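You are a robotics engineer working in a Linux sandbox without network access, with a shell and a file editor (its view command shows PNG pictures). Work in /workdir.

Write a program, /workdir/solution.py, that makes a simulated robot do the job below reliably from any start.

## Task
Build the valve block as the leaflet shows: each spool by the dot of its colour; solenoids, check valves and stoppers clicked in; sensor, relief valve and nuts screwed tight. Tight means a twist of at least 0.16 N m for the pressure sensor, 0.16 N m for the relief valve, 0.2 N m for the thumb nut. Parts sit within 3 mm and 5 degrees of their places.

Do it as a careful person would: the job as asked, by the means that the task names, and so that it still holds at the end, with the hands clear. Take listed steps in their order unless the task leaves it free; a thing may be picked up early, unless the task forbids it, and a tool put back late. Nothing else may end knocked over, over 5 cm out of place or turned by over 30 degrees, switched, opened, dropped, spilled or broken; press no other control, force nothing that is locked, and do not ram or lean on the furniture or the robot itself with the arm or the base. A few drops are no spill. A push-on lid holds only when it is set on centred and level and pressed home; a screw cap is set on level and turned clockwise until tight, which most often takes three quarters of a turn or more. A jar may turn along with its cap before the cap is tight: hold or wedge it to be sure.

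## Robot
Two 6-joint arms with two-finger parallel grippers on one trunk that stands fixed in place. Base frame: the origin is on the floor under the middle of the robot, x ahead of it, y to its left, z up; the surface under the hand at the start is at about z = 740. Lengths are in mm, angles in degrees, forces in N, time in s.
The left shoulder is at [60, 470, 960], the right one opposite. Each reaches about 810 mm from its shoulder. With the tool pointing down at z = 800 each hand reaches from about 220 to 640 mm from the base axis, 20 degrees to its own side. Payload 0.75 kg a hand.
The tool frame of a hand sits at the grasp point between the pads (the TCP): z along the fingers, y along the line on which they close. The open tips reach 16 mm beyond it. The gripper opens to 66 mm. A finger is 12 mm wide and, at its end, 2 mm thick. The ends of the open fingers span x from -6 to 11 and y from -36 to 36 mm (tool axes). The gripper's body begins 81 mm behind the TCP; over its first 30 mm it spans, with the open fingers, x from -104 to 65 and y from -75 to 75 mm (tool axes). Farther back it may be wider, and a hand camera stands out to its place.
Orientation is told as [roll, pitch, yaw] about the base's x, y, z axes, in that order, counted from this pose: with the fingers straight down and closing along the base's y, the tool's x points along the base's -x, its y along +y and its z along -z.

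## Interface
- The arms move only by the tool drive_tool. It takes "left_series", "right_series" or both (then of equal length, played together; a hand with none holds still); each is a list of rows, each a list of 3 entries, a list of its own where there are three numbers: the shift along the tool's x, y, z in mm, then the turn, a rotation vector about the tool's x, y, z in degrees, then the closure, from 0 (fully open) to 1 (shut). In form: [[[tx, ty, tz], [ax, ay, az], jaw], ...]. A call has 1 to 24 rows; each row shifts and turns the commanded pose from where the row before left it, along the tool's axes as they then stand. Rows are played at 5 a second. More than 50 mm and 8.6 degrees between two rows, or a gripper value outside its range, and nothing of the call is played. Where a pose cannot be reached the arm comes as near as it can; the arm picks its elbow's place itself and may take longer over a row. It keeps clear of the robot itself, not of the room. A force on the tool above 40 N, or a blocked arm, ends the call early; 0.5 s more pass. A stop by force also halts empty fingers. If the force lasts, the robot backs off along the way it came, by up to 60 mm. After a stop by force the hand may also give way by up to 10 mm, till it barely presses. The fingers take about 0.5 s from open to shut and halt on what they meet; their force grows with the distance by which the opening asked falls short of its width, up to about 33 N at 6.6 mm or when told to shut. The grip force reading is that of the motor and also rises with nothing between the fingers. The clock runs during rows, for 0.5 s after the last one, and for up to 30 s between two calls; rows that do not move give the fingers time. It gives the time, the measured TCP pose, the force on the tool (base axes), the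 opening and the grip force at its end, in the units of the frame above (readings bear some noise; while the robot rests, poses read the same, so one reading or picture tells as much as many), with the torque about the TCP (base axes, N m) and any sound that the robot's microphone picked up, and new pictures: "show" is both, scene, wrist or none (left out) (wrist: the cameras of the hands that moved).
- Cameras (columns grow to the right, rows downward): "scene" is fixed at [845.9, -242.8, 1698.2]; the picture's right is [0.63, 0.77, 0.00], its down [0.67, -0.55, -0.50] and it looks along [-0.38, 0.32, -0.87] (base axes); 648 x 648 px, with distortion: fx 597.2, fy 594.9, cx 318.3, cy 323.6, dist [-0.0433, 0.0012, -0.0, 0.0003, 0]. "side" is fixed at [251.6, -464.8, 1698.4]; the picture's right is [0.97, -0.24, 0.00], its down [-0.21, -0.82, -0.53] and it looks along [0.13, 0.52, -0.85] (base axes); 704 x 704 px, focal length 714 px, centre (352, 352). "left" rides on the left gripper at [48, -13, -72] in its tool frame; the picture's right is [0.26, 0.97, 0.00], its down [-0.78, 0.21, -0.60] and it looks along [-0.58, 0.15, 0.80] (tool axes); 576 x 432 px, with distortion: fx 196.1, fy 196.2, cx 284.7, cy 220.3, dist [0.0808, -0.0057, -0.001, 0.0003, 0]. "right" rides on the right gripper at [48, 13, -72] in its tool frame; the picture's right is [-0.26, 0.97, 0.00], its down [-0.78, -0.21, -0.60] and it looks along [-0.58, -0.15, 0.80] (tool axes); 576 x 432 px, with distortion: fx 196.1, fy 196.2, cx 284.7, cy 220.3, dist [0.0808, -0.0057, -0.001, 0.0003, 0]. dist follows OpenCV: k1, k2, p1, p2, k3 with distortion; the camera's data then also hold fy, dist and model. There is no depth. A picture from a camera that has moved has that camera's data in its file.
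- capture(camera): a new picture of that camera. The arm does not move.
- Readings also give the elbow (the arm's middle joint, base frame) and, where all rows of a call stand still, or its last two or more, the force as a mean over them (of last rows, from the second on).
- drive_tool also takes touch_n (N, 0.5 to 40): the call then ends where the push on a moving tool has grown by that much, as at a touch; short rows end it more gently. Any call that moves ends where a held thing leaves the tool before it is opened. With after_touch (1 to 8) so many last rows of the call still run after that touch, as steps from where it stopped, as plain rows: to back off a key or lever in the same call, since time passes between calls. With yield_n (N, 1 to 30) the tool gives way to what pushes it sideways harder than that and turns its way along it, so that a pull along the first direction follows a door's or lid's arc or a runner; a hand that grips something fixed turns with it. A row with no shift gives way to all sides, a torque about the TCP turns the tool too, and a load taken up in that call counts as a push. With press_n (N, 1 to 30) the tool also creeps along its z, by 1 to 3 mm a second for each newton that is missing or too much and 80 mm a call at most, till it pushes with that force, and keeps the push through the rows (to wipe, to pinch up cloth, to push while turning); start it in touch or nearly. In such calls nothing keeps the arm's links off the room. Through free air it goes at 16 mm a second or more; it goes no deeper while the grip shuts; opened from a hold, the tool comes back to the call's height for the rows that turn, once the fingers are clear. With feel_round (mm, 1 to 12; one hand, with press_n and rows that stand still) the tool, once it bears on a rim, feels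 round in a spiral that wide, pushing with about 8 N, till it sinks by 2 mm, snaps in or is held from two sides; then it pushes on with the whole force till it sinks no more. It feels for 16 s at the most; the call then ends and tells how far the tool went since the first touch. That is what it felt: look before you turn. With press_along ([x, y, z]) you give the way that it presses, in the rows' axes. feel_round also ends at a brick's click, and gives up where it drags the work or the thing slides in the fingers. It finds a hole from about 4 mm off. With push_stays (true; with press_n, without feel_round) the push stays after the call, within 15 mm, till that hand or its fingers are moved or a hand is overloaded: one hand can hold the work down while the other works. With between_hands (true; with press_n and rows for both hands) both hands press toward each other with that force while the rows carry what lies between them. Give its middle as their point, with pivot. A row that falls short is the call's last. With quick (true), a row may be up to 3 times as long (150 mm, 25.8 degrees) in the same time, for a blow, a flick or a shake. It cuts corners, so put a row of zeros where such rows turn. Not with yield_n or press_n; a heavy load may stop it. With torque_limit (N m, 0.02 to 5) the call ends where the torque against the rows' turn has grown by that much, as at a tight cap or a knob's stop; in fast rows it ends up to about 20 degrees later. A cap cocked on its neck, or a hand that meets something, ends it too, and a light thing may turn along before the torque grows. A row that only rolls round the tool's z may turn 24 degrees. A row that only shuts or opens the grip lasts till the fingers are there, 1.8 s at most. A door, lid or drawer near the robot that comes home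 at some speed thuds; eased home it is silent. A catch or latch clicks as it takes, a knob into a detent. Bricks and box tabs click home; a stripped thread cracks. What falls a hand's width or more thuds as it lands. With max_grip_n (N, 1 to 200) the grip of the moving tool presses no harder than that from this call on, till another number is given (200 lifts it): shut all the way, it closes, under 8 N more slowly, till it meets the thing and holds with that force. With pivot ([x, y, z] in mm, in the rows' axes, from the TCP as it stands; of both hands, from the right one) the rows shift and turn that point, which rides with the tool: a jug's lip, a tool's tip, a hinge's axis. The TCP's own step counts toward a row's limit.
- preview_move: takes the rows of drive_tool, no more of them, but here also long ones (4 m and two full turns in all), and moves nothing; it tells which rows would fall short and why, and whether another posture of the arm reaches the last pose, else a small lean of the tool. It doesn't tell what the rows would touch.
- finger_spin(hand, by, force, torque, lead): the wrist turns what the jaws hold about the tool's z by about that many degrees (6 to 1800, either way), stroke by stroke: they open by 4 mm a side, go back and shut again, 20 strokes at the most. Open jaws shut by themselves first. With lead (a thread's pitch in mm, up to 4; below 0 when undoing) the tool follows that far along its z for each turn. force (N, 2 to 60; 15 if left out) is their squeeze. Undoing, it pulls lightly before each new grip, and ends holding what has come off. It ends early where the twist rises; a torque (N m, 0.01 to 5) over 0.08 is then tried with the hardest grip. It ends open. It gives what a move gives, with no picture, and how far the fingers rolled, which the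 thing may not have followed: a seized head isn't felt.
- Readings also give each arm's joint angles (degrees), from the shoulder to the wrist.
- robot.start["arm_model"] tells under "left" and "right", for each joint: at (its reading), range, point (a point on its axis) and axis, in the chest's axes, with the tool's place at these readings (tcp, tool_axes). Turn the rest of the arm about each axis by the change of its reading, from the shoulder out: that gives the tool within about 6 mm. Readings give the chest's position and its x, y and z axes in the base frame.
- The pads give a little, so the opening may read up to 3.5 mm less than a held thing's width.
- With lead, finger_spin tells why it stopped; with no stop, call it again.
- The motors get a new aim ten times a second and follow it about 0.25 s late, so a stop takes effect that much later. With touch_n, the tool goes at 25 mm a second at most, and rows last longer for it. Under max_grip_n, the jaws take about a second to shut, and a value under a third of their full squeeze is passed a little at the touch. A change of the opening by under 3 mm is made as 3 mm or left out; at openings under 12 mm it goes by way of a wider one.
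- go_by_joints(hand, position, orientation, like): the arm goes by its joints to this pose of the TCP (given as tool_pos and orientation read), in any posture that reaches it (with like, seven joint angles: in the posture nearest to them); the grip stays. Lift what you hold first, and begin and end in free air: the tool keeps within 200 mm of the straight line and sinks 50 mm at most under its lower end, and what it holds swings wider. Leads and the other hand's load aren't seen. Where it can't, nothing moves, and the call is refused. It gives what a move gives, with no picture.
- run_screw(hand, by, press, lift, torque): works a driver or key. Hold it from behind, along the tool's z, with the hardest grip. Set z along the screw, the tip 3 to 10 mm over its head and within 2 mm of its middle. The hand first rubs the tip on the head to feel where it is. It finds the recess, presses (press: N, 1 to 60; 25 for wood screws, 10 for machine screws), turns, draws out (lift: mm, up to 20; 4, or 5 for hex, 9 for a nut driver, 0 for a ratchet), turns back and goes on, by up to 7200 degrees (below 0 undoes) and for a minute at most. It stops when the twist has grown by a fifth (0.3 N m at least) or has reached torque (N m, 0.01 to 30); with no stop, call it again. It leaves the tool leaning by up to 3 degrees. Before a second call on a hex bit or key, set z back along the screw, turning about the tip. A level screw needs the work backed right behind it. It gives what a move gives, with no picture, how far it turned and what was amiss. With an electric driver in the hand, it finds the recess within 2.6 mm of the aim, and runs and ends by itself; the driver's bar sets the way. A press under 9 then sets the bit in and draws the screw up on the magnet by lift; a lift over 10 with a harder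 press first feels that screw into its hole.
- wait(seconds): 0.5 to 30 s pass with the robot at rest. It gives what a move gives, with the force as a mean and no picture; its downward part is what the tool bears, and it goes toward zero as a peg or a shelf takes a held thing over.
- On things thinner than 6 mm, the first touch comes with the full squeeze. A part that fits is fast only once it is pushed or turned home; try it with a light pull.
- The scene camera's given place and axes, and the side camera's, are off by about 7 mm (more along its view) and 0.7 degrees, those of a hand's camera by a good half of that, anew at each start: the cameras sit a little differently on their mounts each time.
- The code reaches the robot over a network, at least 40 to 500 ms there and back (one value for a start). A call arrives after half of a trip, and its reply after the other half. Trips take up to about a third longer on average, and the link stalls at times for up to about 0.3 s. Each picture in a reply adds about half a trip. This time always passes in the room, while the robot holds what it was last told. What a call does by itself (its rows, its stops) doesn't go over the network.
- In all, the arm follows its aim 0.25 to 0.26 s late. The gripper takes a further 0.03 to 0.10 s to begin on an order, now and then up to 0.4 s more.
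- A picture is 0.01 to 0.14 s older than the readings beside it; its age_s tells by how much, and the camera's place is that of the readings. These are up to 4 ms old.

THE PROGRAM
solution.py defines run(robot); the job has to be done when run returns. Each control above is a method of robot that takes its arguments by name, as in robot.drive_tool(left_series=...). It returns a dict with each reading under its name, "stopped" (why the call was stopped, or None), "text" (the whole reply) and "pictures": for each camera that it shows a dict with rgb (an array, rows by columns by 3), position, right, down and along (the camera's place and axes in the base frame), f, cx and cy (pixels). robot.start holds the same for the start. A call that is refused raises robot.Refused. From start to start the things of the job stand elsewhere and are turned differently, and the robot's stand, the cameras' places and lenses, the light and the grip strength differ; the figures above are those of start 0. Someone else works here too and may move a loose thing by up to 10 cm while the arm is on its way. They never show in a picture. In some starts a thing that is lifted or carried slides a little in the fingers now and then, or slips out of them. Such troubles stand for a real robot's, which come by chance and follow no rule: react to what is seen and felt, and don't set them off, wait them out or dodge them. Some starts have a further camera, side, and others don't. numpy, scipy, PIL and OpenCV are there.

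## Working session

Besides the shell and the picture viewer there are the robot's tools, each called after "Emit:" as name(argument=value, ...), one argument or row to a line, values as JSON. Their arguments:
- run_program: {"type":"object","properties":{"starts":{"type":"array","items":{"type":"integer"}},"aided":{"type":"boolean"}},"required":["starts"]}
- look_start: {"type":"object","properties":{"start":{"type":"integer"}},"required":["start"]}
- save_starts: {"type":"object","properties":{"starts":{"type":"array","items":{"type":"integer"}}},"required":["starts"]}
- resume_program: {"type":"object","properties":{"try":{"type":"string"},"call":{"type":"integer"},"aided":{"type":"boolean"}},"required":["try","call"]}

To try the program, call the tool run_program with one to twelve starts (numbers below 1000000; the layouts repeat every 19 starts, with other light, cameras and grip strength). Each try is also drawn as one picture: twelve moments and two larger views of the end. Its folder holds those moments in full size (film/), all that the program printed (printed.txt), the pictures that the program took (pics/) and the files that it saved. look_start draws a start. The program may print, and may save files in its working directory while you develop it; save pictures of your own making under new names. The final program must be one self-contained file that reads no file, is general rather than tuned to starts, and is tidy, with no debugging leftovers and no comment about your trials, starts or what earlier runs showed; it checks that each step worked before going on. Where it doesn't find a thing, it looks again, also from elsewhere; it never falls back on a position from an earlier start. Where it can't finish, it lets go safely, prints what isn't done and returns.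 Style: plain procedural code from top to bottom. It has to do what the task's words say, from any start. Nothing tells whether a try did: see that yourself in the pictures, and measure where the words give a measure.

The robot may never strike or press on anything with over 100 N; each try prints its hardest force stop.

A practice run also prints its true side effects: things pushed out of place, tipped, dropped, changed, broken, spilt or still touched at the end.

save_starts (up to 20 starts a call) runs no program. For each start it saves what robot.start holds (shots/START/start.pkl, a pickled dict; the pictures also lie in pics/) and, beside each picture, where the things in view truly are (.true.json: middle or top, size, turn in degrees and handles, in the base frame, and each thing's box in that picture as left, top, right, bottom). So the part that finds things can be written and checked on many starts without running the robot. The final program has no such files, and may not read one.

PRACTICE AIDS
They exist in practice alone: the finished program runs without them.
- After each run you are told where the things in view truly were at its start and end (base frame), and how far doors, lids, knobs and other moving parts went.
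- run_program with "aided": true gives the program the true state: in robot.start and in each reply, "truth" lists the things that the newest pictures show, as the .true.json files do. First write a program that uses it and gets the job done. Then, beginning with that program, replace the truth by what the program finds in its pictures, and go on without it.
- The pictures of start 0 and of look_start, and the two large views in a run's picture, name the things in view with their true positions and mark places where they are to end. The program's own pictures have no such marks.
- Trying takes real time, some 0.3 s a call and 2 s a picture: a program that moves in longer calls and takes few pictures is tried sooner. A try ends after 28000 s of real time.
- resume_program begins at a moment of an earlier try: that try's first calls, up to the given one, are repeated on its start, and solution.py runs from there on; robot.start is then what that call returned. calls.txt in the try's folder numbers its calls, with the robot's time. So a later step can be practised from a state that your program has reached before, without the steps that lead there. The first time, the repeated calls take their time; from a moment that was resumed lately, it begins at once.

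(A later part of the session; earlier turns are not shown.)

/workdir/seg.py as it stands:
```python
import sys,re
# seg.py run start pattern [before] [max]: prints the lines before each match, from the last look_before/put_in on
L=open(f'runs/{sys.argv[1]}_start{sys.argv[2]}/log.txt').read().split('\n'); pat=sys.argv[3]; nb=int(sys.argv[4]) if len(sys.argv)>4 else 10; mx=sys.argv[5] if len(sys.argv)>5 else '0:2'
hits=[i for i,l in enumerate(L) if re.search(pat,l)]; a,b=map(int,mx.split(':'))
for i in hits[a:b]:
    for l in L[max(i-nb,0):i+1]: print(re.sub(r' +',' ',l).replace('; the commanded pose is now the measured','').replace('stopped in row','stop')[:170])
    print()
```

```bash
cd /workdir && python3 seg.py 023 0 'TROUBLE the solenoid slipped' 9 0:1 | cut -c1-140;  awk '/^\[25[0-9]\|/' runs/023_start0/log.txt | sed 's/  */ /g' | cut -c1-130 | head -8; grep -nE "take_up.*stopper|measure <stopper|TROUBLE|put_in.*stopper|put_down.*stopper" runs/023_start18/log.txt | sed 's/  */ /g' | cut -c1-130 | tail -32
```

```text
[201|620] = look_before True 
[201|620] take_up <left solenoid 677,342,754 b-112 cost 0/17 -> table 391,654,754>
[202|623] . l 6 234.4,238.5,-20.4 m -1.3,-0.6,-0.9 F -1,-0,1 T0.03 w47.0 
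[203|624] . l 5 237.0,237.0,-35.3 m 1.4,-2.2,1.3 F -1,0,1 T0.06 w47.0 
[204|625] . l 1 237.0,237.0,-35.3 m 1.5,-2.2,2.7 F -0,-0,1 T0.02 w47.0 
[205|626] . l 1 237.4,237.6,-36.0 m 1.9,-1.7,3.4 F 1,1,2 T0.03 w47.0 
[206|628] . l 3 237.4,238.9,-36.7 m 1.9,-0.3,2.6 F -1,0,4 T-0.02 w26.6 
[207|630] . l 6 237.3,239.3,6.4 m 0.0,0.5,-1.8 F 0,0,-2 T-0.03 w0.0 stop 6 (left hand): the held thing left the tool; the commanded pose is 
[208|631] . l 0 236.8,238.6,6.7 m -0.5,-0.1,-1.5 F -1,0,1 T0.02 w0.0 nt
[208|631] TROUBLE the solenoid slipped in the fingers

[250|726] . l 6 146.8,-4.4,2.8 m 0.0,1.1,-3.3 F 4,-3,-3 T-0.02 w26.9 e -1.3,0.9,-0.5 t90 y-164
[250|726] put_down left <solenoid 279,262,754 t90 y30> 0.3,-0.6,0.8
[251|727] . l 24 114.1,17.2,-6.7 m 282.9,-147.9,-11.8 F -0,1,-1 T-0.06 w26.9 stopped in row 5 (left hand): the force on the tool p
[252|728] . l 0 114.0,16.9,-6.7 m 282.9,-148.1,-11.8 F 2,-1,-1 T-0.04 w26.9 e -0.7,0.5,0.1 t106 y-124
[253|730] . l 6 105.5,18.8,19.1 m 0.2,0.5,-2.9 F 5,-2,-3 T-0.04 w26.9 e -0.2,0.5,-0.7 t106 y-124
[253|730] TROUBLE the arm was stopped on its way: stopped in row 5 (left hand): the force on the tool passed its limit at 54 N (th
[253|730] put_down left <solenoid 279,472,754 t90 y-90> -1.0,0.0,0.0
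[254|735] . l 16 -168.1,368.3,5.5 m 0.9,-0.5,-1.2 F 0,-0,-1 T0.03 w26.9 PIC e 0.2,0.7,-1.0 t90 y-1
651:[381|1056] measure <stopper 434,-332,751 t103 y-98 sh0.56 sn1.09> 2 e -0.6,0.6,-1.0 t107 y48
961:[607|1530] measure <stopper 265,-215,751 t0 y0 sh0.61 sn1.06> 2 e -0.3,0.6,-0.2 t0 y-160
963:[607|1530] take_up <right stopper 265,-215,751 b-30 cost 0/2 -> seat 418,84,798>
969:[612|1541] put_in right <stopper 418,84,798 t0 y0> -0.9,0.5,0.0
1002:[635|1596] measure <stopper 434,-332,751 t102 y-99 sh0.62 sn1.08> 2 e -0.3,0.4,-1.0 t107 y48
1004:[635|1596] take_up <right stopper 434,-332,751 b53 cost 0/10 -> seat 418,120,798>
1009:[639|1605] put_in right <stopper 418,120,798 t0 y0> 0.3,-1.0,-0.0
1077:[703|1725] TROUBLE the stopper did not go in
1078:[703|1725] put_down right <stopper 347,-261,750 t90 y90> 1.0,-0.0,0.0
1095:[715|1759] measure <stopper 347,-255,751 t180 y-180 sh0.64 sn0.96> 2 e -0.7,1.7,-0.8 t180 y-87
1103:[717|1764] measure <stopper 347,-255,751 t180 y-180 sh0.66 sn0.96> 2 e -0.5,1.4,-0.4 t180 y-87
1105:[717|1764] take_up <right stopper 347,-255,751 b-142* cost 0/24 -> table 389,-429,750>
1111:[722|1772] put_down right <stopper 389,-429,750 t90 y-90> 1.0,-0.0,-0.0
1125:[731|1793] measure <stopper 389,-427,751 t100 y-92 sh0.61 sn1.03> 2 e -0.9,-0.1,-1.1 t90 y180
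1133:[733|1796] measure <stopper 389,-427,750 t90 y-90 sh0.55 sn1.05> 2 e -0.8,-0.8,-0.7 t90 y180
1135:[733|1796] take_up <right stopper 389,-427,750 b-60 cost 0/11 -> seat 418,120,798>
1141:[738|1805] put_in right <stopper 418,120,798 t0 y0> -0.4,0.9,0.0
1213:[806|1933] TROUBLE the stopper did not go in
1214:[806|1933] put_down right <stopper 277,5,751 t0 y0> -0.8,-0.6,0.0
1230:[817|1963] measure <stopper 278,8,750 t108 y128 sh0.63 sn0.99> 2 e -0.5,-0.7,-0.1 t107 y26
1238:[819|1968] measure <stopper 278,8,750 t109 y128 sh0.62 sn1.03> 2 e -0.5,-0.7,-0.1 t107 y26
1240:[819|1968] take_up <left stopper 278,8,750 b98 cost 0/17 -> table 277,201,750>
1245:[823|1976] put_down left <stopper 277,201,750 t90 y-90> -1.0,0.0,0.0
1260:[833|2000] measure <stopper 276,201,750 t90 y-90 sh0.61 sn1.04> 2 e -0.6,-0.3,-0.7 t90 y180
1262:[833|2000] take_up <left stopper 276,201,750 b-53 cost 0/7 -> seat 418,120,798>
1268:[838|2009] put_in left <stopper 418,120,798 t0 y0> 0.0,1.0,0.0
1331:[897|2115] TROUBLE the stopper did not go in
1332:[897|2115] put_down left <stopper 333,215,751 t0 y0> -0.9,0.4,0.0
1347:[907|2140] measure <stopper 330,210,750 t108 y73 sh0.59 sn1.00> 2 e -1.2,-0.3,-0.7 t107 y-72
1355:[909|2145] measure <stopper 330,210,751 t98 y75 sh0.50 sn0.99> 2 e -1.0,-0.8,-0.8 t107 y-72
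1357:[909|2145] take_up <left stopper 330,210,751 b60 cost 0/11 -> seat 418,120,798>
1363:[914|2155] put_in left <stopper 418,120,798 t0 y0> 0.1,-1.0,-0.0
```

View /workdir/runs/023_start14/pics/000_scene.png

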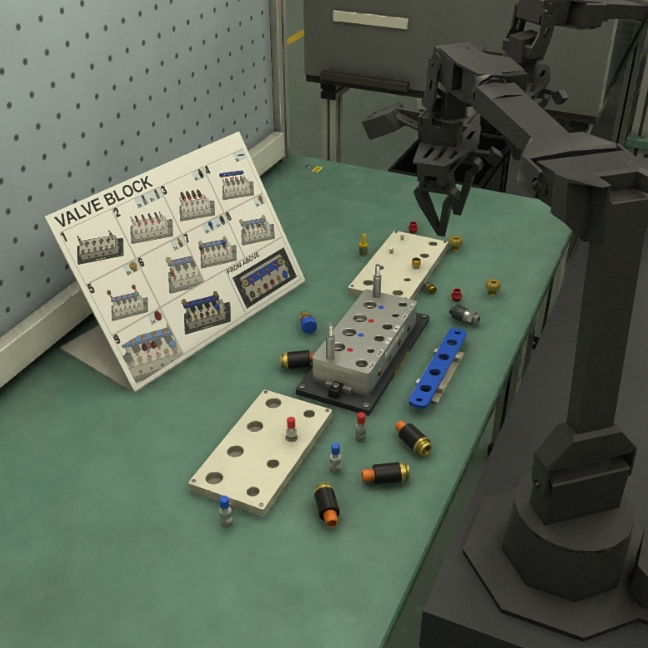

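```bash
cd /workdir && for r in 1002,1022 1133,1152 1260,1278; do sed -n "${r}p" runs/023_start18/log.txt | sed 's/  */ /g; s/ T-\?0\...//' | cut -c1-110; echo; done; grep -n -A14 "take_up.*stopper" runs/023_start11/log.txt | sed -n 17,31p | sed 's/  */ /g; s/ T-\?0\...//' | cut -c1-110
```

```text
[635|1596] measure <stopper 434,-332,751 t102 y-99 sh0.62 sn1.08> 2 e -0.3,0.4,-1.0 t107 y48
[635|1596] = look_before True 
[635|1596] take_up <right stopper 434,-332,751 b53 cost 0/10 -> seat 418,120,798>
[636|1599] . r 6 -14.3,-446.6,-20.3 m -0.6,0.2,0.4 F -2,-0,1 w33.9 
[637|1601] . r 5 -13.8,-446.8,-37.3 m -0.1,0.0,0.4 F -2,0,2 w33.9 
[638|1603] . r 3 -13.2,-447.3,-37.7 m 0.6,-0.5,0.0 F -2,-0,1 w13.6 
[639|1605] . r 6 -13.4,-447.8,6.5 m -0.2,-0.5,-0.8 F 2,0,-3 w13.6 e 1.3,4.6,5.3 t107 y82
[639|1605] put_in right <stopper 418,120,798 t0 y0> 0.3,-1.0,-0.0
[640|1610] . r 24 -39.6,26.4,125.9 m -0.7,11.4,77.6 F -2,-6,0 w13.6 e -3.8,1.3,-7.4 t13 y15
[641|1612] . r 3 -41.9,20.6,55.3 m -2.9,5.6,7.0 F 0,0,1 w13.6 PIC e -4.2,1.1,-7.1 t10 y15
[641|1612] lead_in right stopper 406.7,116.8,819.0
[641|1612] find_hole right stopper 406.7,116.8,819.0
[642|1614] . r 6 -40.0,15.8,28.5 m -1.0,0.9,1.1 F -0,-1,1 w13.6 e -4.1,1.0,-7.2 t9 y15
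[643|1616] . r 7 -37.7,15.2,28.0 m 1.2,0.2,0.7 F -1,-1,1 w13.6 e -4.3,0.8,-6.7 t9 y14
[644|1618] . r 7 -37.1,14.0,28.2 m 1.9,-0.9,0.9 F -1,-4,1 w13.6 e -4.9,0.9,-6.9 t9 y14
[645|1620] . r 4 -36.0,16.4,27.8 m 3.0,1.4,11.4 F -3,-5,6 w13.6 e -5.2,0.4,-6.6 t11 y15
[646|1621] . r 4 -35.0,16.6,27.0 m 4.0,1.7,10.6 F -2,-5,11 w13.6 e -6.2,0.1,-6.9 t14 y15
[647|1623] . r 7 -38.2,14.6,28.3 m 0.8,-0.3,0.9 F -1,-5,2 w13.6 e -5.8,0.3,-6.9 t15 y15
[648|1626] . r 7 -36.7,15.1,27.7 m 2.3,0.1,0.3 F -1,-4,1 w13.6 e -5.3,-0.1,-7.3 t15 y15
[649|1628] . r 7 -39.8,17.1,28.3 m -0.9,2.1,1.0 F 0,-0,2 w13.6 e -6.1,0.7,-7.0 t15 y15
[650|1629] . r 4 -38.5,17.8,28.1 m 0.5,2.8,11.7 F -3,-5,8 w13.3 e -6.6,-0.0,-7.0 t17 y15

[733|1796] measure <stopper 389,-427,750 t90 y-90 sh0.55 sn1.05> 2 e -0.8,-0.8,-0.7 t90 y180
[733|1796] = look_before True 
[733|1796] take_up <right stopper 389,-427,750 b-60 cost 0/11 -> seat 418,120,798>
[734|1799] . r 7 -56.5,-544.4,-21.8 m 0.4,0.1,-0.3 F -1,-0,2 w33.9 
[735|1801] . r 5 -56.1,-544.0,-37.6 m 0.8,0.6,1.0 F -2,0,1 w33.9 
[736|1802] . r 1 -54.7,-544.1,-38.7 m 2.4,0.4,0.8 F 1,-0,1 w33.9 
[737|1803] . r 3 -54.8,-543.7,-38.7 m 2.2,0.8,0.9 F 0,-1,1 w14.0 
[738|1805] . r 6 -55.8,-543.2,5.2 m -0.7,0.5,-1.1 F -0,0,-1 w14.0 e -2.8,3.2,5.3 t93 y-165
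[738|1805] put_in right <stopper 418,120,798 t0 y0> -0.4,0.9,0.0
[739|1811] . r 24 -36.5,19.7,58.0 m -1.5,4.7,5.4 F -1,-2,-0 w14.0 e -4.6,-3.9,-4.4 t15 y-41
[740|1812] . r 1 -36.5,19.7,57.2 m -1.4,4.7,4.5 F -1,-3,2 w14.0 PIC e -4.6,-3.8,-4.6 t15 y-41
[740|1812] lead_in right stopper 410.6,116.8,823.3
[740|1812] find_hole right stopper 410.6,116.8,823.3
[741|1814] . r 6 -34.5,15.8,34.0 m 0.6,0.8,2.3 F -1,-2,1 w14.0 e -4.6,-2.9,-4.4 t15 y-41
[742|1816] . r 7 -35.3,13.3,31.0 m -0.3,-1.7,-0.6 F -2,-4,2 w14.0 e -4.7,-3.3,-4.4 t15 y-41
[743|1818] . r 7 -34.6,14.8,30.7 m 0.4,-0.2,-0.9 F -2,-4,2 w14.0 e -4.4,-3.7,-4.0 t15 y-41
[744|1820] . r 4 -32.8,17.0,30.4 m 2.2,2.0,9.8 F -1,-4,5 w14.0 e -5.4,-4.2,-4.9 t15 y-40
[745|1821] . r 4 -29.5,16.7,28.5 m 5.6,1.7,7.9 F 2,0,11 w13.6 e -6.8,-2.9,-4.0 t18 y-38
[746|1823] . r 7 -33.9,15.3,30.9 m 1.2,0.4,-0.8 F -1,-4,2 w13.6 e -7.2,-2.4,-4.2 t13 y-39
[747|1826] . r 7 -36.2,15.5,31.2 m -1.2,0.5,-0.5 F -2,-3,1 w13.6 e -6.8,-2.5,-3.5 t13 y-39

[833|2000] measure <stopper 276,201,750 t90 y-90 sh0.61 sn1.04> 2 e -0.6,-0.3,-0.7 t90 y180
[833|2000] = look_before True 
[833|2000] take_up <left stopper 276,201,750 b-53 cost 0/7 -> seat 418,120,798>
[834|2003] . l 6 -168.7,82.9,-21.3 m 1.1,0.3,1.5 F -1,1,1 w33.9 
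[835|2005] . l 5 -168.0,83.0,-38.6 m 1.8,0.4,1.1 F -0,1,1 w33.9 
[836|2006] . l 1 -168.6,84.0,-41.3 m 1.3,1.2,-0.4 F -0,1,1 w33.9 
[837|2007] . l 3 -169.0,83.1,-41.8 m 0.9,0.4,-0.9 F -0,-0,2 w11.9 
[838|2009] . l 6 -169.4,82.6,2.4 m -0.4,-0.5,-0.9 F 0,-2,-2 w11.9 e 0.0,1.1,8.8 t94 y148
[838|2009] put_in left <stopper 418,120,798 t0 y0> 0.0,1.0,0.0
[839|2015] . l 23 -31.6,17.9,52.5 m 1.5,-0.0,-0.1 F 0,-0,0 w11.5 PIC e -9.6,0.0,-2.9 t4 y-4
[839|2015] lead_in left stopper 412.5,119.7,823.2
[839|2015] find_hole left stopper 412.5,119.7,823.2
[840|2017] . l 6 -32.6,18.7,30.7 m 0.5,0.8,-0.8 F -0,2,1 w11.5 e -10.5,0.1,-3.2 t5 y-4
[841|2019] . l 7 -33.2,16.7,33.7 m -0.1,-1.2,2.1 F 0,2,0 w11.5 e -9.9,0.3,-3.1 t5 y-4
[842|2021] . l 7 -33.0,18.0,31.6 m 0.1,0.1,0.1 F -2,2,1 w11.5 e -10.1,-0.2,-3.1 t5 y-4
[843|2023] . l 4 -31.8,17.1,28.5 m 1.3,-0.7,7.9 F -6,5,11 w11.5 e -10.5,-0.2,-3.0 t4 y-4
[844|2024] . l 3 -31.3,16.8,28.5 m 1.8,-1.1,7.9 F -6,5,17 w11.5 e -10.1,0.1,-3.0 t5 y-4
[845|2026] . l 6 -32.5,17.8,30.9 m 0.6,-0.1,-0.7 F -2,2,1 w11.2 e -10.5,-0.0,-2.3 t7 y-4
[846|2027] . l 4 -31.6,16.0,28.5 m 1.5,-1.9,8.0 F -6,5,12 w11.2 e -10.7,-0.0,-3.0 t6 y-5

1043:[657|1641] take_up <left stopper 267,98,751 b0 cost 0/1 -> seat 417,114,798>
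1044-[658|1644] . l 6 -177.0,-1.3,-9.3 m -0.4,-0.2,1.0 F -0,0,0 w34.1 
1045-[659|1646] . l 5 -177.9,0.0,-28.6 m -1.2,1.2,-1.3 F 0,-0,0 w34.1 
1046-[660|1647] . l 3 -178.5,0.7,-29.6 m -1.8,1.8,-2.3 F -0,2,2 w13.5 
1047-[661|1649] . l 6 -178.8,1.3,14.7 m -0.3,0.6,-0.7 F 0,0,-2 w13.5 e -0.2,-0.0,0.5 t0 y146
1048-[661|1649] put_in left <stopper 417,114,798 t0 y0> 0.3,1.0,0.0
1049-[662|1651] . l 7 -23.8,20.6,52.9 m 2.2,2.8,-1.3 F -2,2,0 w13.5 PIC e 0.8,0.2,0.3 t0 y-169
1050-[662|1651] lead_in left stopper 419.2,113.9,824.9
1051-[662|1651] find_hole left stopper 419.2,113.9,824.9
1052-[663|1654] . l 6 -25.6,17.8,33.3 m 0.5,0.0,0.1 F 1,-0,2 w13.5 e 0.4,-0.1,-0.1 t0 y-169
1053-[664|1655] . l 4 -26.0,16.6,25.8 m 0.0,-1.3,3.6 F -2,1,5 w13.5 e -0.1,0.3,0.4 t1 y-169
1054-[665|1656] . l 3 -26.6,17.7,18.8 m -0.5,-0.1,-3.4 F 0,-2,4 w13.5 e 0.6,0.0,0.4 t0 y-169
1055-[665|1656] = find_hole 419.2,113.9,824.9 
1056-[666|1658] . l 3 -26.3,17.5,18.5 m -0.3,-0.3,2.3 F -0,-1,15 w13.5 e 0.3,0.3,0.7 t0 y-169
1057-[667|1659] . l 3 -26.5,17.6,17.6 m -0.4,-0.2,1.4 F -2,1,22 w13.5 snap e 0.4,0.2,0.6 t0 y-169
```

```bash
cd /workdir && wc -l src/*.py && cat src/00_head.py src/10_geometry.py src/15_world.py
```

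```text
   115 src/00_head.py
   151 src/10_geometry.py
   144 src/15_world.py
   191 src/20_motion.py
   253 src/30_fixtures.py
   133 src/35_bench.py
   417 src/40_parts.py
   270 src/50_plan.py
   336 src/55_looking.py
   353 src/60_handling.py
   154 src/70_main.py
  2517 total
"""Builds the valve block."""
from itertools import product

import cv2
import numpy as np
from scipy import ndimage
from scipy.spatial.transform import Rotation

cv2.setNumThreads(1)

# ---------------------------------------------------------------- the robot

UP = np.array([0.0, 0.0, 1.0])
SIDE = {"left": 1, "right": -1}
UPPER_ARM = np.array([59.55, 0.0, 300.0])
FOREARM = 300.0
HAND_LENGTH = 200.0
FLANGE = np.array([[0.0, 0, 1], [0, 1, 0], [-1, 0, 0]])
TOOL_DOWN = np.diag([-1.0, 1, -1])
JOINT_LOW = np.array([-100.0, -70, 16, -125, 8, -168])
JOINT_HIGH = np.array([100.0, 69.3, 165, 125, 122, 168])
# Degrees by which each joint sags for each metre of lever of the elbow, the wrist and the hand, and by which friction holds it back.
SAG = np.array([[0, 0, 0], [0.97, 2.01, 1.0], [0, 2.09, 0.15], [0, 0, 2.5], [0, 0, 1.75], [0, 0, 0]])
FRICTION = np.array([0.32, 0.15, 0.41, 0.18, 0.15, 0.29])
SAG_FRICTION = np.array([0, 0.48, 0, 0, 0, 0])
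COMPLIANCE = np.array([0.29, 0.27, 0.29, 0.57, 0.57, 2.5])  # degrees per N m
STAND_FRONT, STAND_TOP, SHOULDER_RADIUS = 180.0, 850.0, 122.0
FARTHEST = 790.0  # from a shoulder to a part that may still be got at
GRIP_POINT = np.array([3.0, 0.0, 9.0])
FINGERTIP = np.array([3.75, 0.0, 16.0])
FULL_OPENING = 66.0
MOUNT_PLACE = {"left": np.array([48.4, -12.9, -71.8]), "right": np.array([48.4, 12.9, -72.2])}
MOUNT_AXES = {hand: np.array([[0.2562 * s, -0.7759, -0.5766], [0.9666, 0.2053 * s, 0.1532 * s], [0.0, -0.5965, 0.8026]])
              for hand, s in SIDE.items()}
RAIL_IN_PICTURE = 0.86  # below this share of its height, a hand's picture shows the gripper's rail
# A finger's cross sections along the tool's z: z, least x, greatest x, thickness.
FINGER = np.array([[-75, -30, 28, 28], [-50, -28, 28, 26], [-25, -17.5, 20.5, 20], [0, -7, 13, 9], [16, -1, 8.5, 2]], float)
# Boxes of the gripper's body in the tool frame; the second is the camera of the right hand.
BODY = (((-24, -75, -111), (24, 75, -81)), ((36, -4, -111), (65, 30, -81)), ((-104, -20, -142), (-30, 20, -95)),
        ((-36, -36, -235), (36, 36, -111)))

# ---------------------------------------------------------------- the fixtures

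TABLE_Z = 740.0
BORE_X, DOT_X, PORT_X = 22.0, 2.0, -28.0
BORE_Y = (66.0, 22.0, -22.0, -66.0)
STUD_Y = (96.0, -96.0)
# Round marks on the top face of each fixture: x, y and radius, from the middle of that face.
FIXTURES = {
    "block": {"top": 57.0, "half": (48.0, 110.0), "marks": np.array(
        [(DOT_X, y, 4.9) for y in BORE_Y] + [(BORE_X, y, 11.95) for y in BORE_Y]
        + [(PORT_X, y, r) for y, r in ((90, 9.6), (54, 6.1), (18, 8.75), (-18, 8.75), (-54, 6.1), (-90, 7.45))])},
    "long tray": {"top": 17.0, "likely": (45, -280, 0), "half": (58.0, 120.0), "marks": np.array(
        [(-32, y, r) for y, r in ((100, 9.5), (50, 6.1), (0, 6.4), (-50, 8.4), (-100, 8.3))] + [(30, 90, 9.4)], float)},
    "short tray": {"top": 17.0, "likely": (45, 275, 0), "half": (58.0, 110.0), "marks": np.array(
        [(-30, y, 8.35) for y in (87, 29, -29, -87)] + [(30, y, 11.6) for y in (87, 29, -29, -87)], float)},
}
PLATE_HALF, PLATE_TOP = (60.5, 140.5), 12.0
CLAMP = ((122, -30, (8.0, 11.0), "black"), (113, -38, (21.0, 4.0), "steel"))  # at each end of the block: y, top, half sizes
STUD_SHOULDER, STUD_HEIGHT = 39.5, 62.0
LEAFLET_HALF, LEAFLET_LEAN, LEAFLET_HEIGHT, LEAFLET_DEPTH = 211.0, 152.0, 264.0, 190.0

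# ---------------------------------------------------------------- the parts

# Colours after white balance: middle and spread of log(R/G) and of log(B/G), range of the log brightness.
MAT_RGB = np.array([88.0, 112.0, 104.0])
COLOURS = {
    "mat": (-0.22, 0.045, -0.07, 0.035, 3.9, 5.2), "tray": (0.02, 0.04, -0.07, 0.045, 3.9, 5.6),
    "steel": (-0.04, 0.07, -0.01, 0.04, 4.1, 5.7), "black": (-0.01, 0.06, 0.0, 0.045, 2.5, 4.4),
    "blue": (-0.42, 0.14, 0.6, 0.16, 4.2, 5.6), "red": (0.9, 0.25, 0.04, 0.08, 4.6, 5.5),
    "plum": (0.8, 0.25, 0.04, 0.08, 4.0, 5.2), "orange": (0.55, 0.09, -0.6, 0.17, 4.7, 5.6),
    "brass": (0.11, 0.11, -0.6, 0.25, 4.25, 5.6), "yellow": (0.14, 0.07, -1.0, 0.3, 4.5, 5.6),
    "hole": (0.6, 0.5, -0.3, 0.35, 2.5, 4.1), "dark plum": (1.05, 0.3, 0.04, 0.08, 3.0, 4.2),
}
CLASSES = tuple(COLOURS)
# Each part is a stack of cylinders from its lower end up: (height of the cylinder's top, radius, colour).
# The holes are the radii of the openings in its lower and upper end.
SPOOL = ((9, 8, "steel"), (16, 4.5, "steel"), (26, 8, "steel"), (34, 4.5, "steel"))
SHAPES = {
    "red spool": {"stack": SPOOL + ((48, 6.5, "red"),), "holes": (0, 0)},
    "blue spool": {"stack": SPOOL + ((48, 6.5, "blue"),), "holes": (0, 0)},
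    "solenoid": {"stack": ((7, 11.5, "brass"), (12, 14, "brass"), (49, 14, "black"), (64, 8, "orange")), "holes": (7, 0)},
    "strap": {"stack": ((216, 15, "blue"),), "holes": (0, 0)},
    "nut": {"stack": ((9, 8.5, "brass"), (12, 11, "brass"), (26, 13, "brass")), "holes": (4.5, 4.5)},
    "strainer": {"stack": ((2.5, 8, "brass"), (21, 7.5, "steel"), (25, 9, "yellow"), (47, 4.5, "yellow")), "holes": (0, 0)},
    "sensor": {"stack": ((8, 8, "steel"), (17, 12.5, "steel"), (26, 11.5, "steel"), (47, 12, "black"), (54, 6.5, "black")),
               "holes": (5, 0)},
    "relief valve": {"stack": ((20, 6, "steel"), (29, 10, "brass"), (41, 7, "brass"), (58, 13.5, "blue")), "holes": (0, 0)},
    "check valve": {"stack": ((18, 5.2, "steel"), (30, 8.3, "brass")), "holes": (0, 0)},
    "stopper": {"stack": ((9.5, 7.8, "plum"), (11.3, 10.4, "plum"), (22, 7.5, "plum")), "holes": (0, 5.6)},
}
STRAP_THICKNESS = 8.0
STRAP_HOLES = [(y, 8.8) for y in BORE_Y] + [(y, 4.7) for y in STUD_Y]
COUNTS = {"red spool": 2, "blue spool": 2, "solenoid": 4, "strap": 1, "nut": 2, "strainer": 1, "sensor": 1,
          "relief valve": 1, "check valve": 2, "stopper": 2}
# Where a part is gripped: its depth along the tool's z, then the heights over its lower end, the usual one first.
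GRIPS = {"red spool": (9.5, 41.5, 21, 6), "blue spool": (9.5, 41.5, 21, 6), "solenoid": (5, 38, 20, 58), "strap": (9, 108, 84, 132, 46, 170),
         "nut": (7, 20, 15), "strainer": (9, 40, 14), "sensor": (6, 39, 18), "relief valve": (6, 50, 25, 10),
         "check valve": (9.5, 26, 20, 8), "stopper": (11, 18.5, 5)}
# How a part goes in, by the height of its lower end over the block's top:
# where it meets its hole, where it is let go, and where it ends.
FITS = {"red spool": (-9, -28, -37), "blue spool": (-9, -28, -37), "solenoid": (11, -9, -9), "strap": (62, 41, 40),
        "nut": (62, 57, 47.5), "strainer": (0, -24, -36.5), "sensor": (10, -3, -8), "relief valve": (0, -15.5, -20),
        "check valve": (0, -18, -18), "stopper": (0, -10, -10)}
# The height of a second edge on which a part may catch.
INNER_EDGES = {"solenoid": 0, "strap": 55, "strainer": -15, "sensor": 0}
CLICKING = ("solenoid", "check valve", "stopper")
# The degrees by which a threaded part is turned, and the height at which its thread takes.
THREADS = {"nut": (2130, 55), "sensor": (1080, -3.5), "relief valve": (1060, -15.5)}
TIGHTENING_TORQUE = 0.27

ARM = {}
STATE = {}


# ---------------------------------------------------------------- geometry

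def unit(v):
    v = np.asarray(v, float)
    return v / np.maximum(np.linalg.norm(v, axis=-1, keepdims=True), 1e-12)


def about(axis, degrees):
    """Rotation matrices about the coordinate axis 0, 1 or 2."""
    a = np.radians(np.asarray(degrees, float))
    i, j = (axis + 1) % 3, (axis + 2) % 3
    m = np.zeros(a.shape + (3, 3))
    m[..., axis, axis] = 1
    m[..., i, i] = m[..., j, j] = np.cos(a)
    m[..., j, i] = np.sin(a)
    m[..., i, j] = -np.sin(a)
    return m


def turn(vector):
    """Rotation matrices of rotation vectors in degrees."""
    return Rotation.from_rotvec(np.array(vector, float), degrees=True).as_matrix()


def turn_vector(matrix):
    return Rotation.from_matrix(matrix).as_rotvec(degrees=True)


def back(matrix):
    return np.swapaxes(matrix, -1, -2)


def apply(matrix, vector):
    return (matrix @ np.asarray(vector, float)[..., None])[..., 0]


def cross(a, b):
    return a[..., [1, 2, 0]] * b[..., [2, 0, 1]] - a[..., [2, 0, 1]] * b[..., [1, 2, 0]]


def square_to(axis):
    """Two unit vectors square to an axis and to each other."""
    u = unit(cross(axis, UP if abs(axis[2]) < 0.9 else np.array([1.0, 0, 0])))
    return u, cross(axis, u)


def angle_between(a, b):
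    return np.degrees(np.arccos(np.clip(np.sum(unit(a) * unit(b), -1), -1, 1)))


def tool_axes(yaw, pitch=0.0):
    return about(2, yaw) @ about(1, pitch) @ TOOL_DOWN


# ---------------------------------------------------------------- arm kinematics

def arm_points(hand, q):
    """Elbow, wrist, TCP and tool axes at the joint angles q (any number of postures)."""
    q = np.asarray(q, float)
    s = -SIDE[hand]
    m = about(2, s * q[..., 0]) @ about(1, q[..., 1])
    elbow = STATE["shoulder"][hand] + m @ UPPER_ARM
    m = m @ about(1, q[..., 2] - 90)
    wrist = elbow + m[..., 0] * FOREARM
    m = m @ about(0, s * q[..., 3]) @ about(1, q[..., 4]) @ about(0, s * q[..., 5])
    return elbow, wrist, wrist + m[..., 0] * HAND_LENGTH, m @ FLANGE


def tool_pose(hand, q):
    return arm_points(hand, q)[2:]


def posture(hand, p, axes):
    """Joint angles that give a tool pose, NaN where it lies out of reach."""
    s = -SIDE[hand]
    w = p - HAND_LENGTH * axes[..., 2] - STATE["shoulder"][hand]
    swing = np.degrees(np.arctan2(w[..., 1], w[..., 0]))
    out, up = np.hypot(w[..., 0], w[..., 1]), w[..., 2]
    far, upper = np.hypot(out, up), np.linalg.norm(UPPER_ARM)
    cosine = (upper ** 2 + far ** 2 - FOREARM ** 2) / (2 * upper * far)
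    lean = np.arctan2(out, up) - np.arccos(np.where(np.abs(cosine) <= 1, cosine, np.nan))
    droop = np.degrees(np.arctan2(upper * np.cos(lean) - up, out - upper * np.sin(lean)))
    shoulder = np.degrees(lean - np.arctan2(UPPER_ARM[0], UPPER_ARM[2]))
    m = back(about(2, swing) @ about(1, droop)) @ axes @ FLANGE.T
    return np.stack([s * swing, shoulder, droop - shoulder + 90,
                     s * np.degrees(np.arctan2(m[..., 1, 0], -m[..., 2, 0])),
                     np.degrees(np.arccos(np.clip(m[..., 0, 0], -1, 1))),
                     s * np.degrees(np.arctan2(m[..., 0, 1], m[..., 0, 2]))], -1)


def slack(hand, q):
    """Degrees left to the nearest limit of the usable joint range; negative outside of it."""
    read = q - ARM[hand]["error"][:6]
    room = np.minimum(np.minimum(read, q) - JOINT_LOW, JOINT_HIGH - read).min(-1)
    return np.where(np.isnan(room), -999.0, room)


def camera_pose(hand, read, error):
    """Where a hand's camera truly is, given joint readings and the arm's error terms."""
    p, axes = tool_pose(hand, read + error[..., :6])
    return (p + apply(axes, MOUNT_PLACE[hand] + error[..., 6:9]),
            axes @ turn(error[..., 9:12]) @ MOUNT_AXES[hand])


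# ---------------------------------------------------------------- cameras

def pixels(view, c):
    """Pixel of points given in the camera's own axes."""
    depth = np.maximum(np.maximum(c[..., 2], 1e-3), 0.33 * (np.abs(c[..., 0]) + np.abs(c[..., 1])))
    x, y = c[..., 0] / depth, c[..., 1] / depth
    r = x * x + y * y
    k1, k2, p1, p2 = view["dist"][:4].tolist()
    gain = 1 + (k1 + k2 * r) * r + 2 * (p1 * y + p2 * x)
    return np.stack([x * gain + p2 * r, y * gain + p1 * r], -1) * view["f"] + view["centre"]


def project(view, points):
    return pixels(view, (points - view["p"]) @ view["axes"])


def rays(view, uv):
    """Unit directions in the base frame of the lines of sight through pixels."""
    wanted = (np.asarray(uv, float) - view["centre"]) / view["f"]
    c = np.concatenate([wanted, np.ones(wanted.shape[:-1] + (1,))], -1)
    for _ in range(7):
        miss = (pixels(view, c) - view["centre"]) / view["f"] - wanted
        c[..., :2] -= miss / (1 + 2 * view["dist"][0] * (c[..., :2] ** 2).sum(-1, keepdims=True))
    return unit(c) @ view["axes"].T


def on_level(view, uv, z):
    """Where the lines of sight through pixels meet the height z."""
    d = rays(view, uv)
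    return view["p"] + d * ((z - view["p"][2]) / np.minimum(d[..., 2], -1e-3))[..., None]


def sample(image, uv, border=0):
    """Interpolated values of an image at any array of pixels."""
    count = uv.size // 2
    grid = np.zeros((count // 1024 + 1, 1024, 2), np.float32)
    grid.reshape(-1, 2)[:count] = uv.reshape(-1, 2)
    values = cv2.remap(image, grid, None, cv2.INTER_LINEAR, borderValue=(border,) * 4)
    return values.reshape((-1,) + image.shape[2:])[:count].reshape(uv.shape[:-1] + image.shape[2:])


def in_picture(view, uv, margin=0):
    height, width = view["rgb"].shape[:2]
    return ((uv[..., 0] >= margin) & (uv[..., 0] <= width - 1 - margin)
            & (uv[..., 1] >= margin) & (uv[..., 1] <= height - 1 - margin))


# ---------------------------------------------------------------- what is in the way

CELL = 2.0
CORNER = np.array([60.0, -1000.0])
CELLS = (460, 1000)
MARGINS = (0.0, 1.5, 3.0, 5.0, 8.0, 12.0, 18.0)


def on_fixture(name, points):
    """Base-frame places of points given from the middle of a fixture's top face."""
    pose = STATE["fixture"][name]
    return pose[:3] + np.asarray(points, float) @ about(2, pose[3]).T


def ring(count):
    a = np.arange(count) * 2 * np.pi / count
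    return np.stack([np.cos(a), np.sin(a), 0 * a], 1)


def fixed_boxes():
    """The fixtures as boxes on the table: pose of the top face's middle, half sizes, colour."""
    block = STATE["fixture"]["block"]
    boxes = [(np.array([block[0], block[1], TABLE_Z + PLATE_TOP, block[3]]), PLATE_HALF, "black")]
    boxes += [(pose, FIXTURES[name]["half"], "steel" if name == "block" else "tray") for name, pose in STATE["fixture"].items()]
    for y in STUD_Y:
        for height, radius in ((STUD_SHOULDER, 6.5), (STUD_HEIGHT, 3.7)):
            boxes.append((np.append(on_fixture("block", [BORE_X, y, height]), block[3]), (radius, radius), "steel"))
    for side in (1, -1):
        for y, height, half, colour in CLAMP:
            boxes.append((np.append(on_fixture("block", [0, side * y, height]), block[3]), half, colour))
    if "rest" in STATE:
        rest = STATE["rest"]
        boxes.append((rest + [0, 0, -9, 0], (21.0, 66.0), "tray"))
        for y in (43, -43):
            boxes.append((rest + np.append(about(2, rest[3]) @ [0, y, 0], 0), (21.0, 5.0), "tray"))
    return boxes


def within_reach(places):
    return np.min([np.linalg.norm(places[..., :2] - shoulder[:2], axis=-1) for shoulder in STATE["shoulder"].values()], 0) < FARTHEST


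def patch(centre, reach):
    """The cells of the height map round a place, as slices, with their middles."""
    low = np.clip(((centre[:2] - reach - CORNER) / CELL).astype(int), 0, CELLS)
    high = np.clip(((centre[:2] + reach - CORNER) / CELL).astype(int) + 2, 0, CELLS)
    cells = np.stack(np.meshgrid(np.arange(low[0], high[0]), np.arange(low[1], high[1]), indexing="ij"), -1)
    return (slice(low[0], high[0]), slice(low[1], high[1])), CORNER + cells * CELL


def height_map():
    heights = np.full(CELLS, TABLE_Z, np.float32)
    for pose, half, _ in fixed_boxes():
        cells, xy = patch(pose, np.hypot(*half))
        inside = (np.abs((xy - pose[:2]) @ about(2, pose[3])[:2, :2]) <= half).all(-1)
        heights[cells] = np.maximum(heights[cells], np.where(inside, pose[2], 0))
    heights[:int((STAND_FRONT - CORNER[0]) / CELL)] = STAND_TOP
    for shoulder in STATE["shoulder"].values():
        cells, xy = patch(shoulder, SHOULDER_RADIUS)
        heights[cells] = np.where(np.linalg.norm(xy - shoulder[:2], axis=-1) < SHOULDER_RADIUS, shoulder[2] + 40, heights[cells])
    leaflet = STATE.get("leaflet")
    if leaflet is None:
        behind = CORNER[0] + np.arange(CELLS[0]) * CELL - STATE["fixture"]["block"][0] - 140
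        return np.maximum(heights, TABLE_Z + np.clip(behind * LEAFLET_HEIGHT / LEAFLET_LEAN, 0, LEAFLET_HEIGHT)[:, None])
    cells, xy = patch(leaflet, 320)
    local = (xy - leaflet[:2]) @ about(2, leaflet[2])[:2, :2]
    inside = (np.abs(local[..., 1]) < LEAFLET_HALF + 6) & (local[..., 0] < LEAFLET_DEPTH + 6)
    slope = np.clip((local[..., 0] + 6) * LEAFLET_HEIGHT / LEAFLET_LEAN, 0, LEAFLET_HEIGHT)
    heights[cells] = np.maximum(heights[cells], TABLE_Z + slope * inside)
    return heights


def obstacles(*without, further=()):
    """The grown height maps of the fixtures, of all parts but some, and of some further ones."""
    heights = STATE["heights"].copy()
    for part in but(STATE["loose"] + STATE["fitted"], *without) + list(further):
        cells, xy = patch(part["p"], half_length(part["kind"]) + 12)
        above = np.concatenate([xy, np.full(xy.shape[:2] + (1,), 1000.0)], -1)
        heights[cells] = np.maximum(heights[cells], 1000 - cast(part, above, -UP + 0 * above)[0])
    return grown(heights)


def height_at(heights, points):
    """The values of a map at the cells under some points."""
    row, column = (((points[..., k] - CORNER[k]) / CELL + 0.5).astype(np.int32) for k in (0, 1))
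    return heights.reshape((-1,) + heights.shape[2:]).take(row * CELLS[1] + column, 0, mode="clip")


def in_sight(heights, points, eye):
    """Tells for each point whether the line to an eye passes over everything in a height map."""
    way = unit(eye - points)
    line = points[..., None, :] + way[..., None, :] * np.geomspace(8, 400, 24)[:, None]
    return ((line[..., 2] > height_at(heights, line)) | (line[..., 2] > eye[..., 2:])).all(-1)


def grown(heights):
    """The height map grown by each of the margins."""
    maps = []
    for margin in MARGINS:
        cells = int(round(margin / CELL + 0.1))
        disc = cv2.getStructuringElement(cv2.MORPH_ELLIPSE, (2 * cells + 1,) * 2)
        maps.append(cv2.dilate(heights.astype(np.float32), disc) + np.float32(0.5 * margin))
    return np.stack(maps, -1)


def clearance(maps, points):
    """The margin that each set of points keeps from everything in the maps; negative in a collision."""
    clear = (points[..., 2, None] > height_at(maps, points)).all(-2).sum(-1)
    return np.array((-1.0,) + MARGINS)[clear]


def finger_points(opening):
    """Points on both fingers in the tool frame."""
    points = []
    for z in (16, 12, 8, 4, 0, -6, -12, -18, -25, -33, -42, -52, -63, -75):
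        low, high, thick = (np.interp(z, FINGER[:, 0], FINGER[:, k]) for k in (1, 2, 3))
        middle = (low + high) / 2
        outer = [(middle + (x - middle) * 0.8, thick) for x in (low, middle, high)]
        points += [(x, opening / 2 + y, z) for x, y in [(low, 0), (high, 0)] + outer]
    return np.array([np.array(points) * [1, side, 1] for side in (1, -1)])


def body_points(hand):
    if "body" not in ARM[hand]:
        points = []
        for low, high in BODY:
            axes = [np.linspace(a, b, int((b - a) / 19) + 2) for a, b in zip(low, high)]
            grid = np.stack(np.meshgrid(*axes), -1).reshape(-1, 3)
            points.append(grid[((grid == low) | (grid == high)).any(1)])
        ARM[hand]["body"] = np.concatenate(points) * [1, -SIDE[hand], 1]
    return ARM[hand]["body"]


def arm_clearance(hand, maps, q, extra):
    """Clearance of the gripper's body, the forearm and further points in the tool frame, at many postures."""
    tool, rooms = np.concatenate([body_points(hand), extra.reshape(-1, 3)]).astype(np.float32), []
    for some in np.array_split(q, len(q) // 200 + 1):
        elbow, wrist, p, axes = (a.astype(np.float32) for a in arm_points(hand, some))
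        forearm = wrist[:, None] + (elbow - wrist)[:, None] * np.linspace(0, 1, 9, dtype=np.float32)[:, None]
        forearm = (forearm[:, :, None] + (ring(4) * 30 - UP * 35).astype(np.float32)).reshape(len(some), 36, 3)
        rooms.append(clearance(maps, np.concatenate([p[:, None] + tool @ back(axes), forearm], 1)))
    return np.concatenate(rooms)
```

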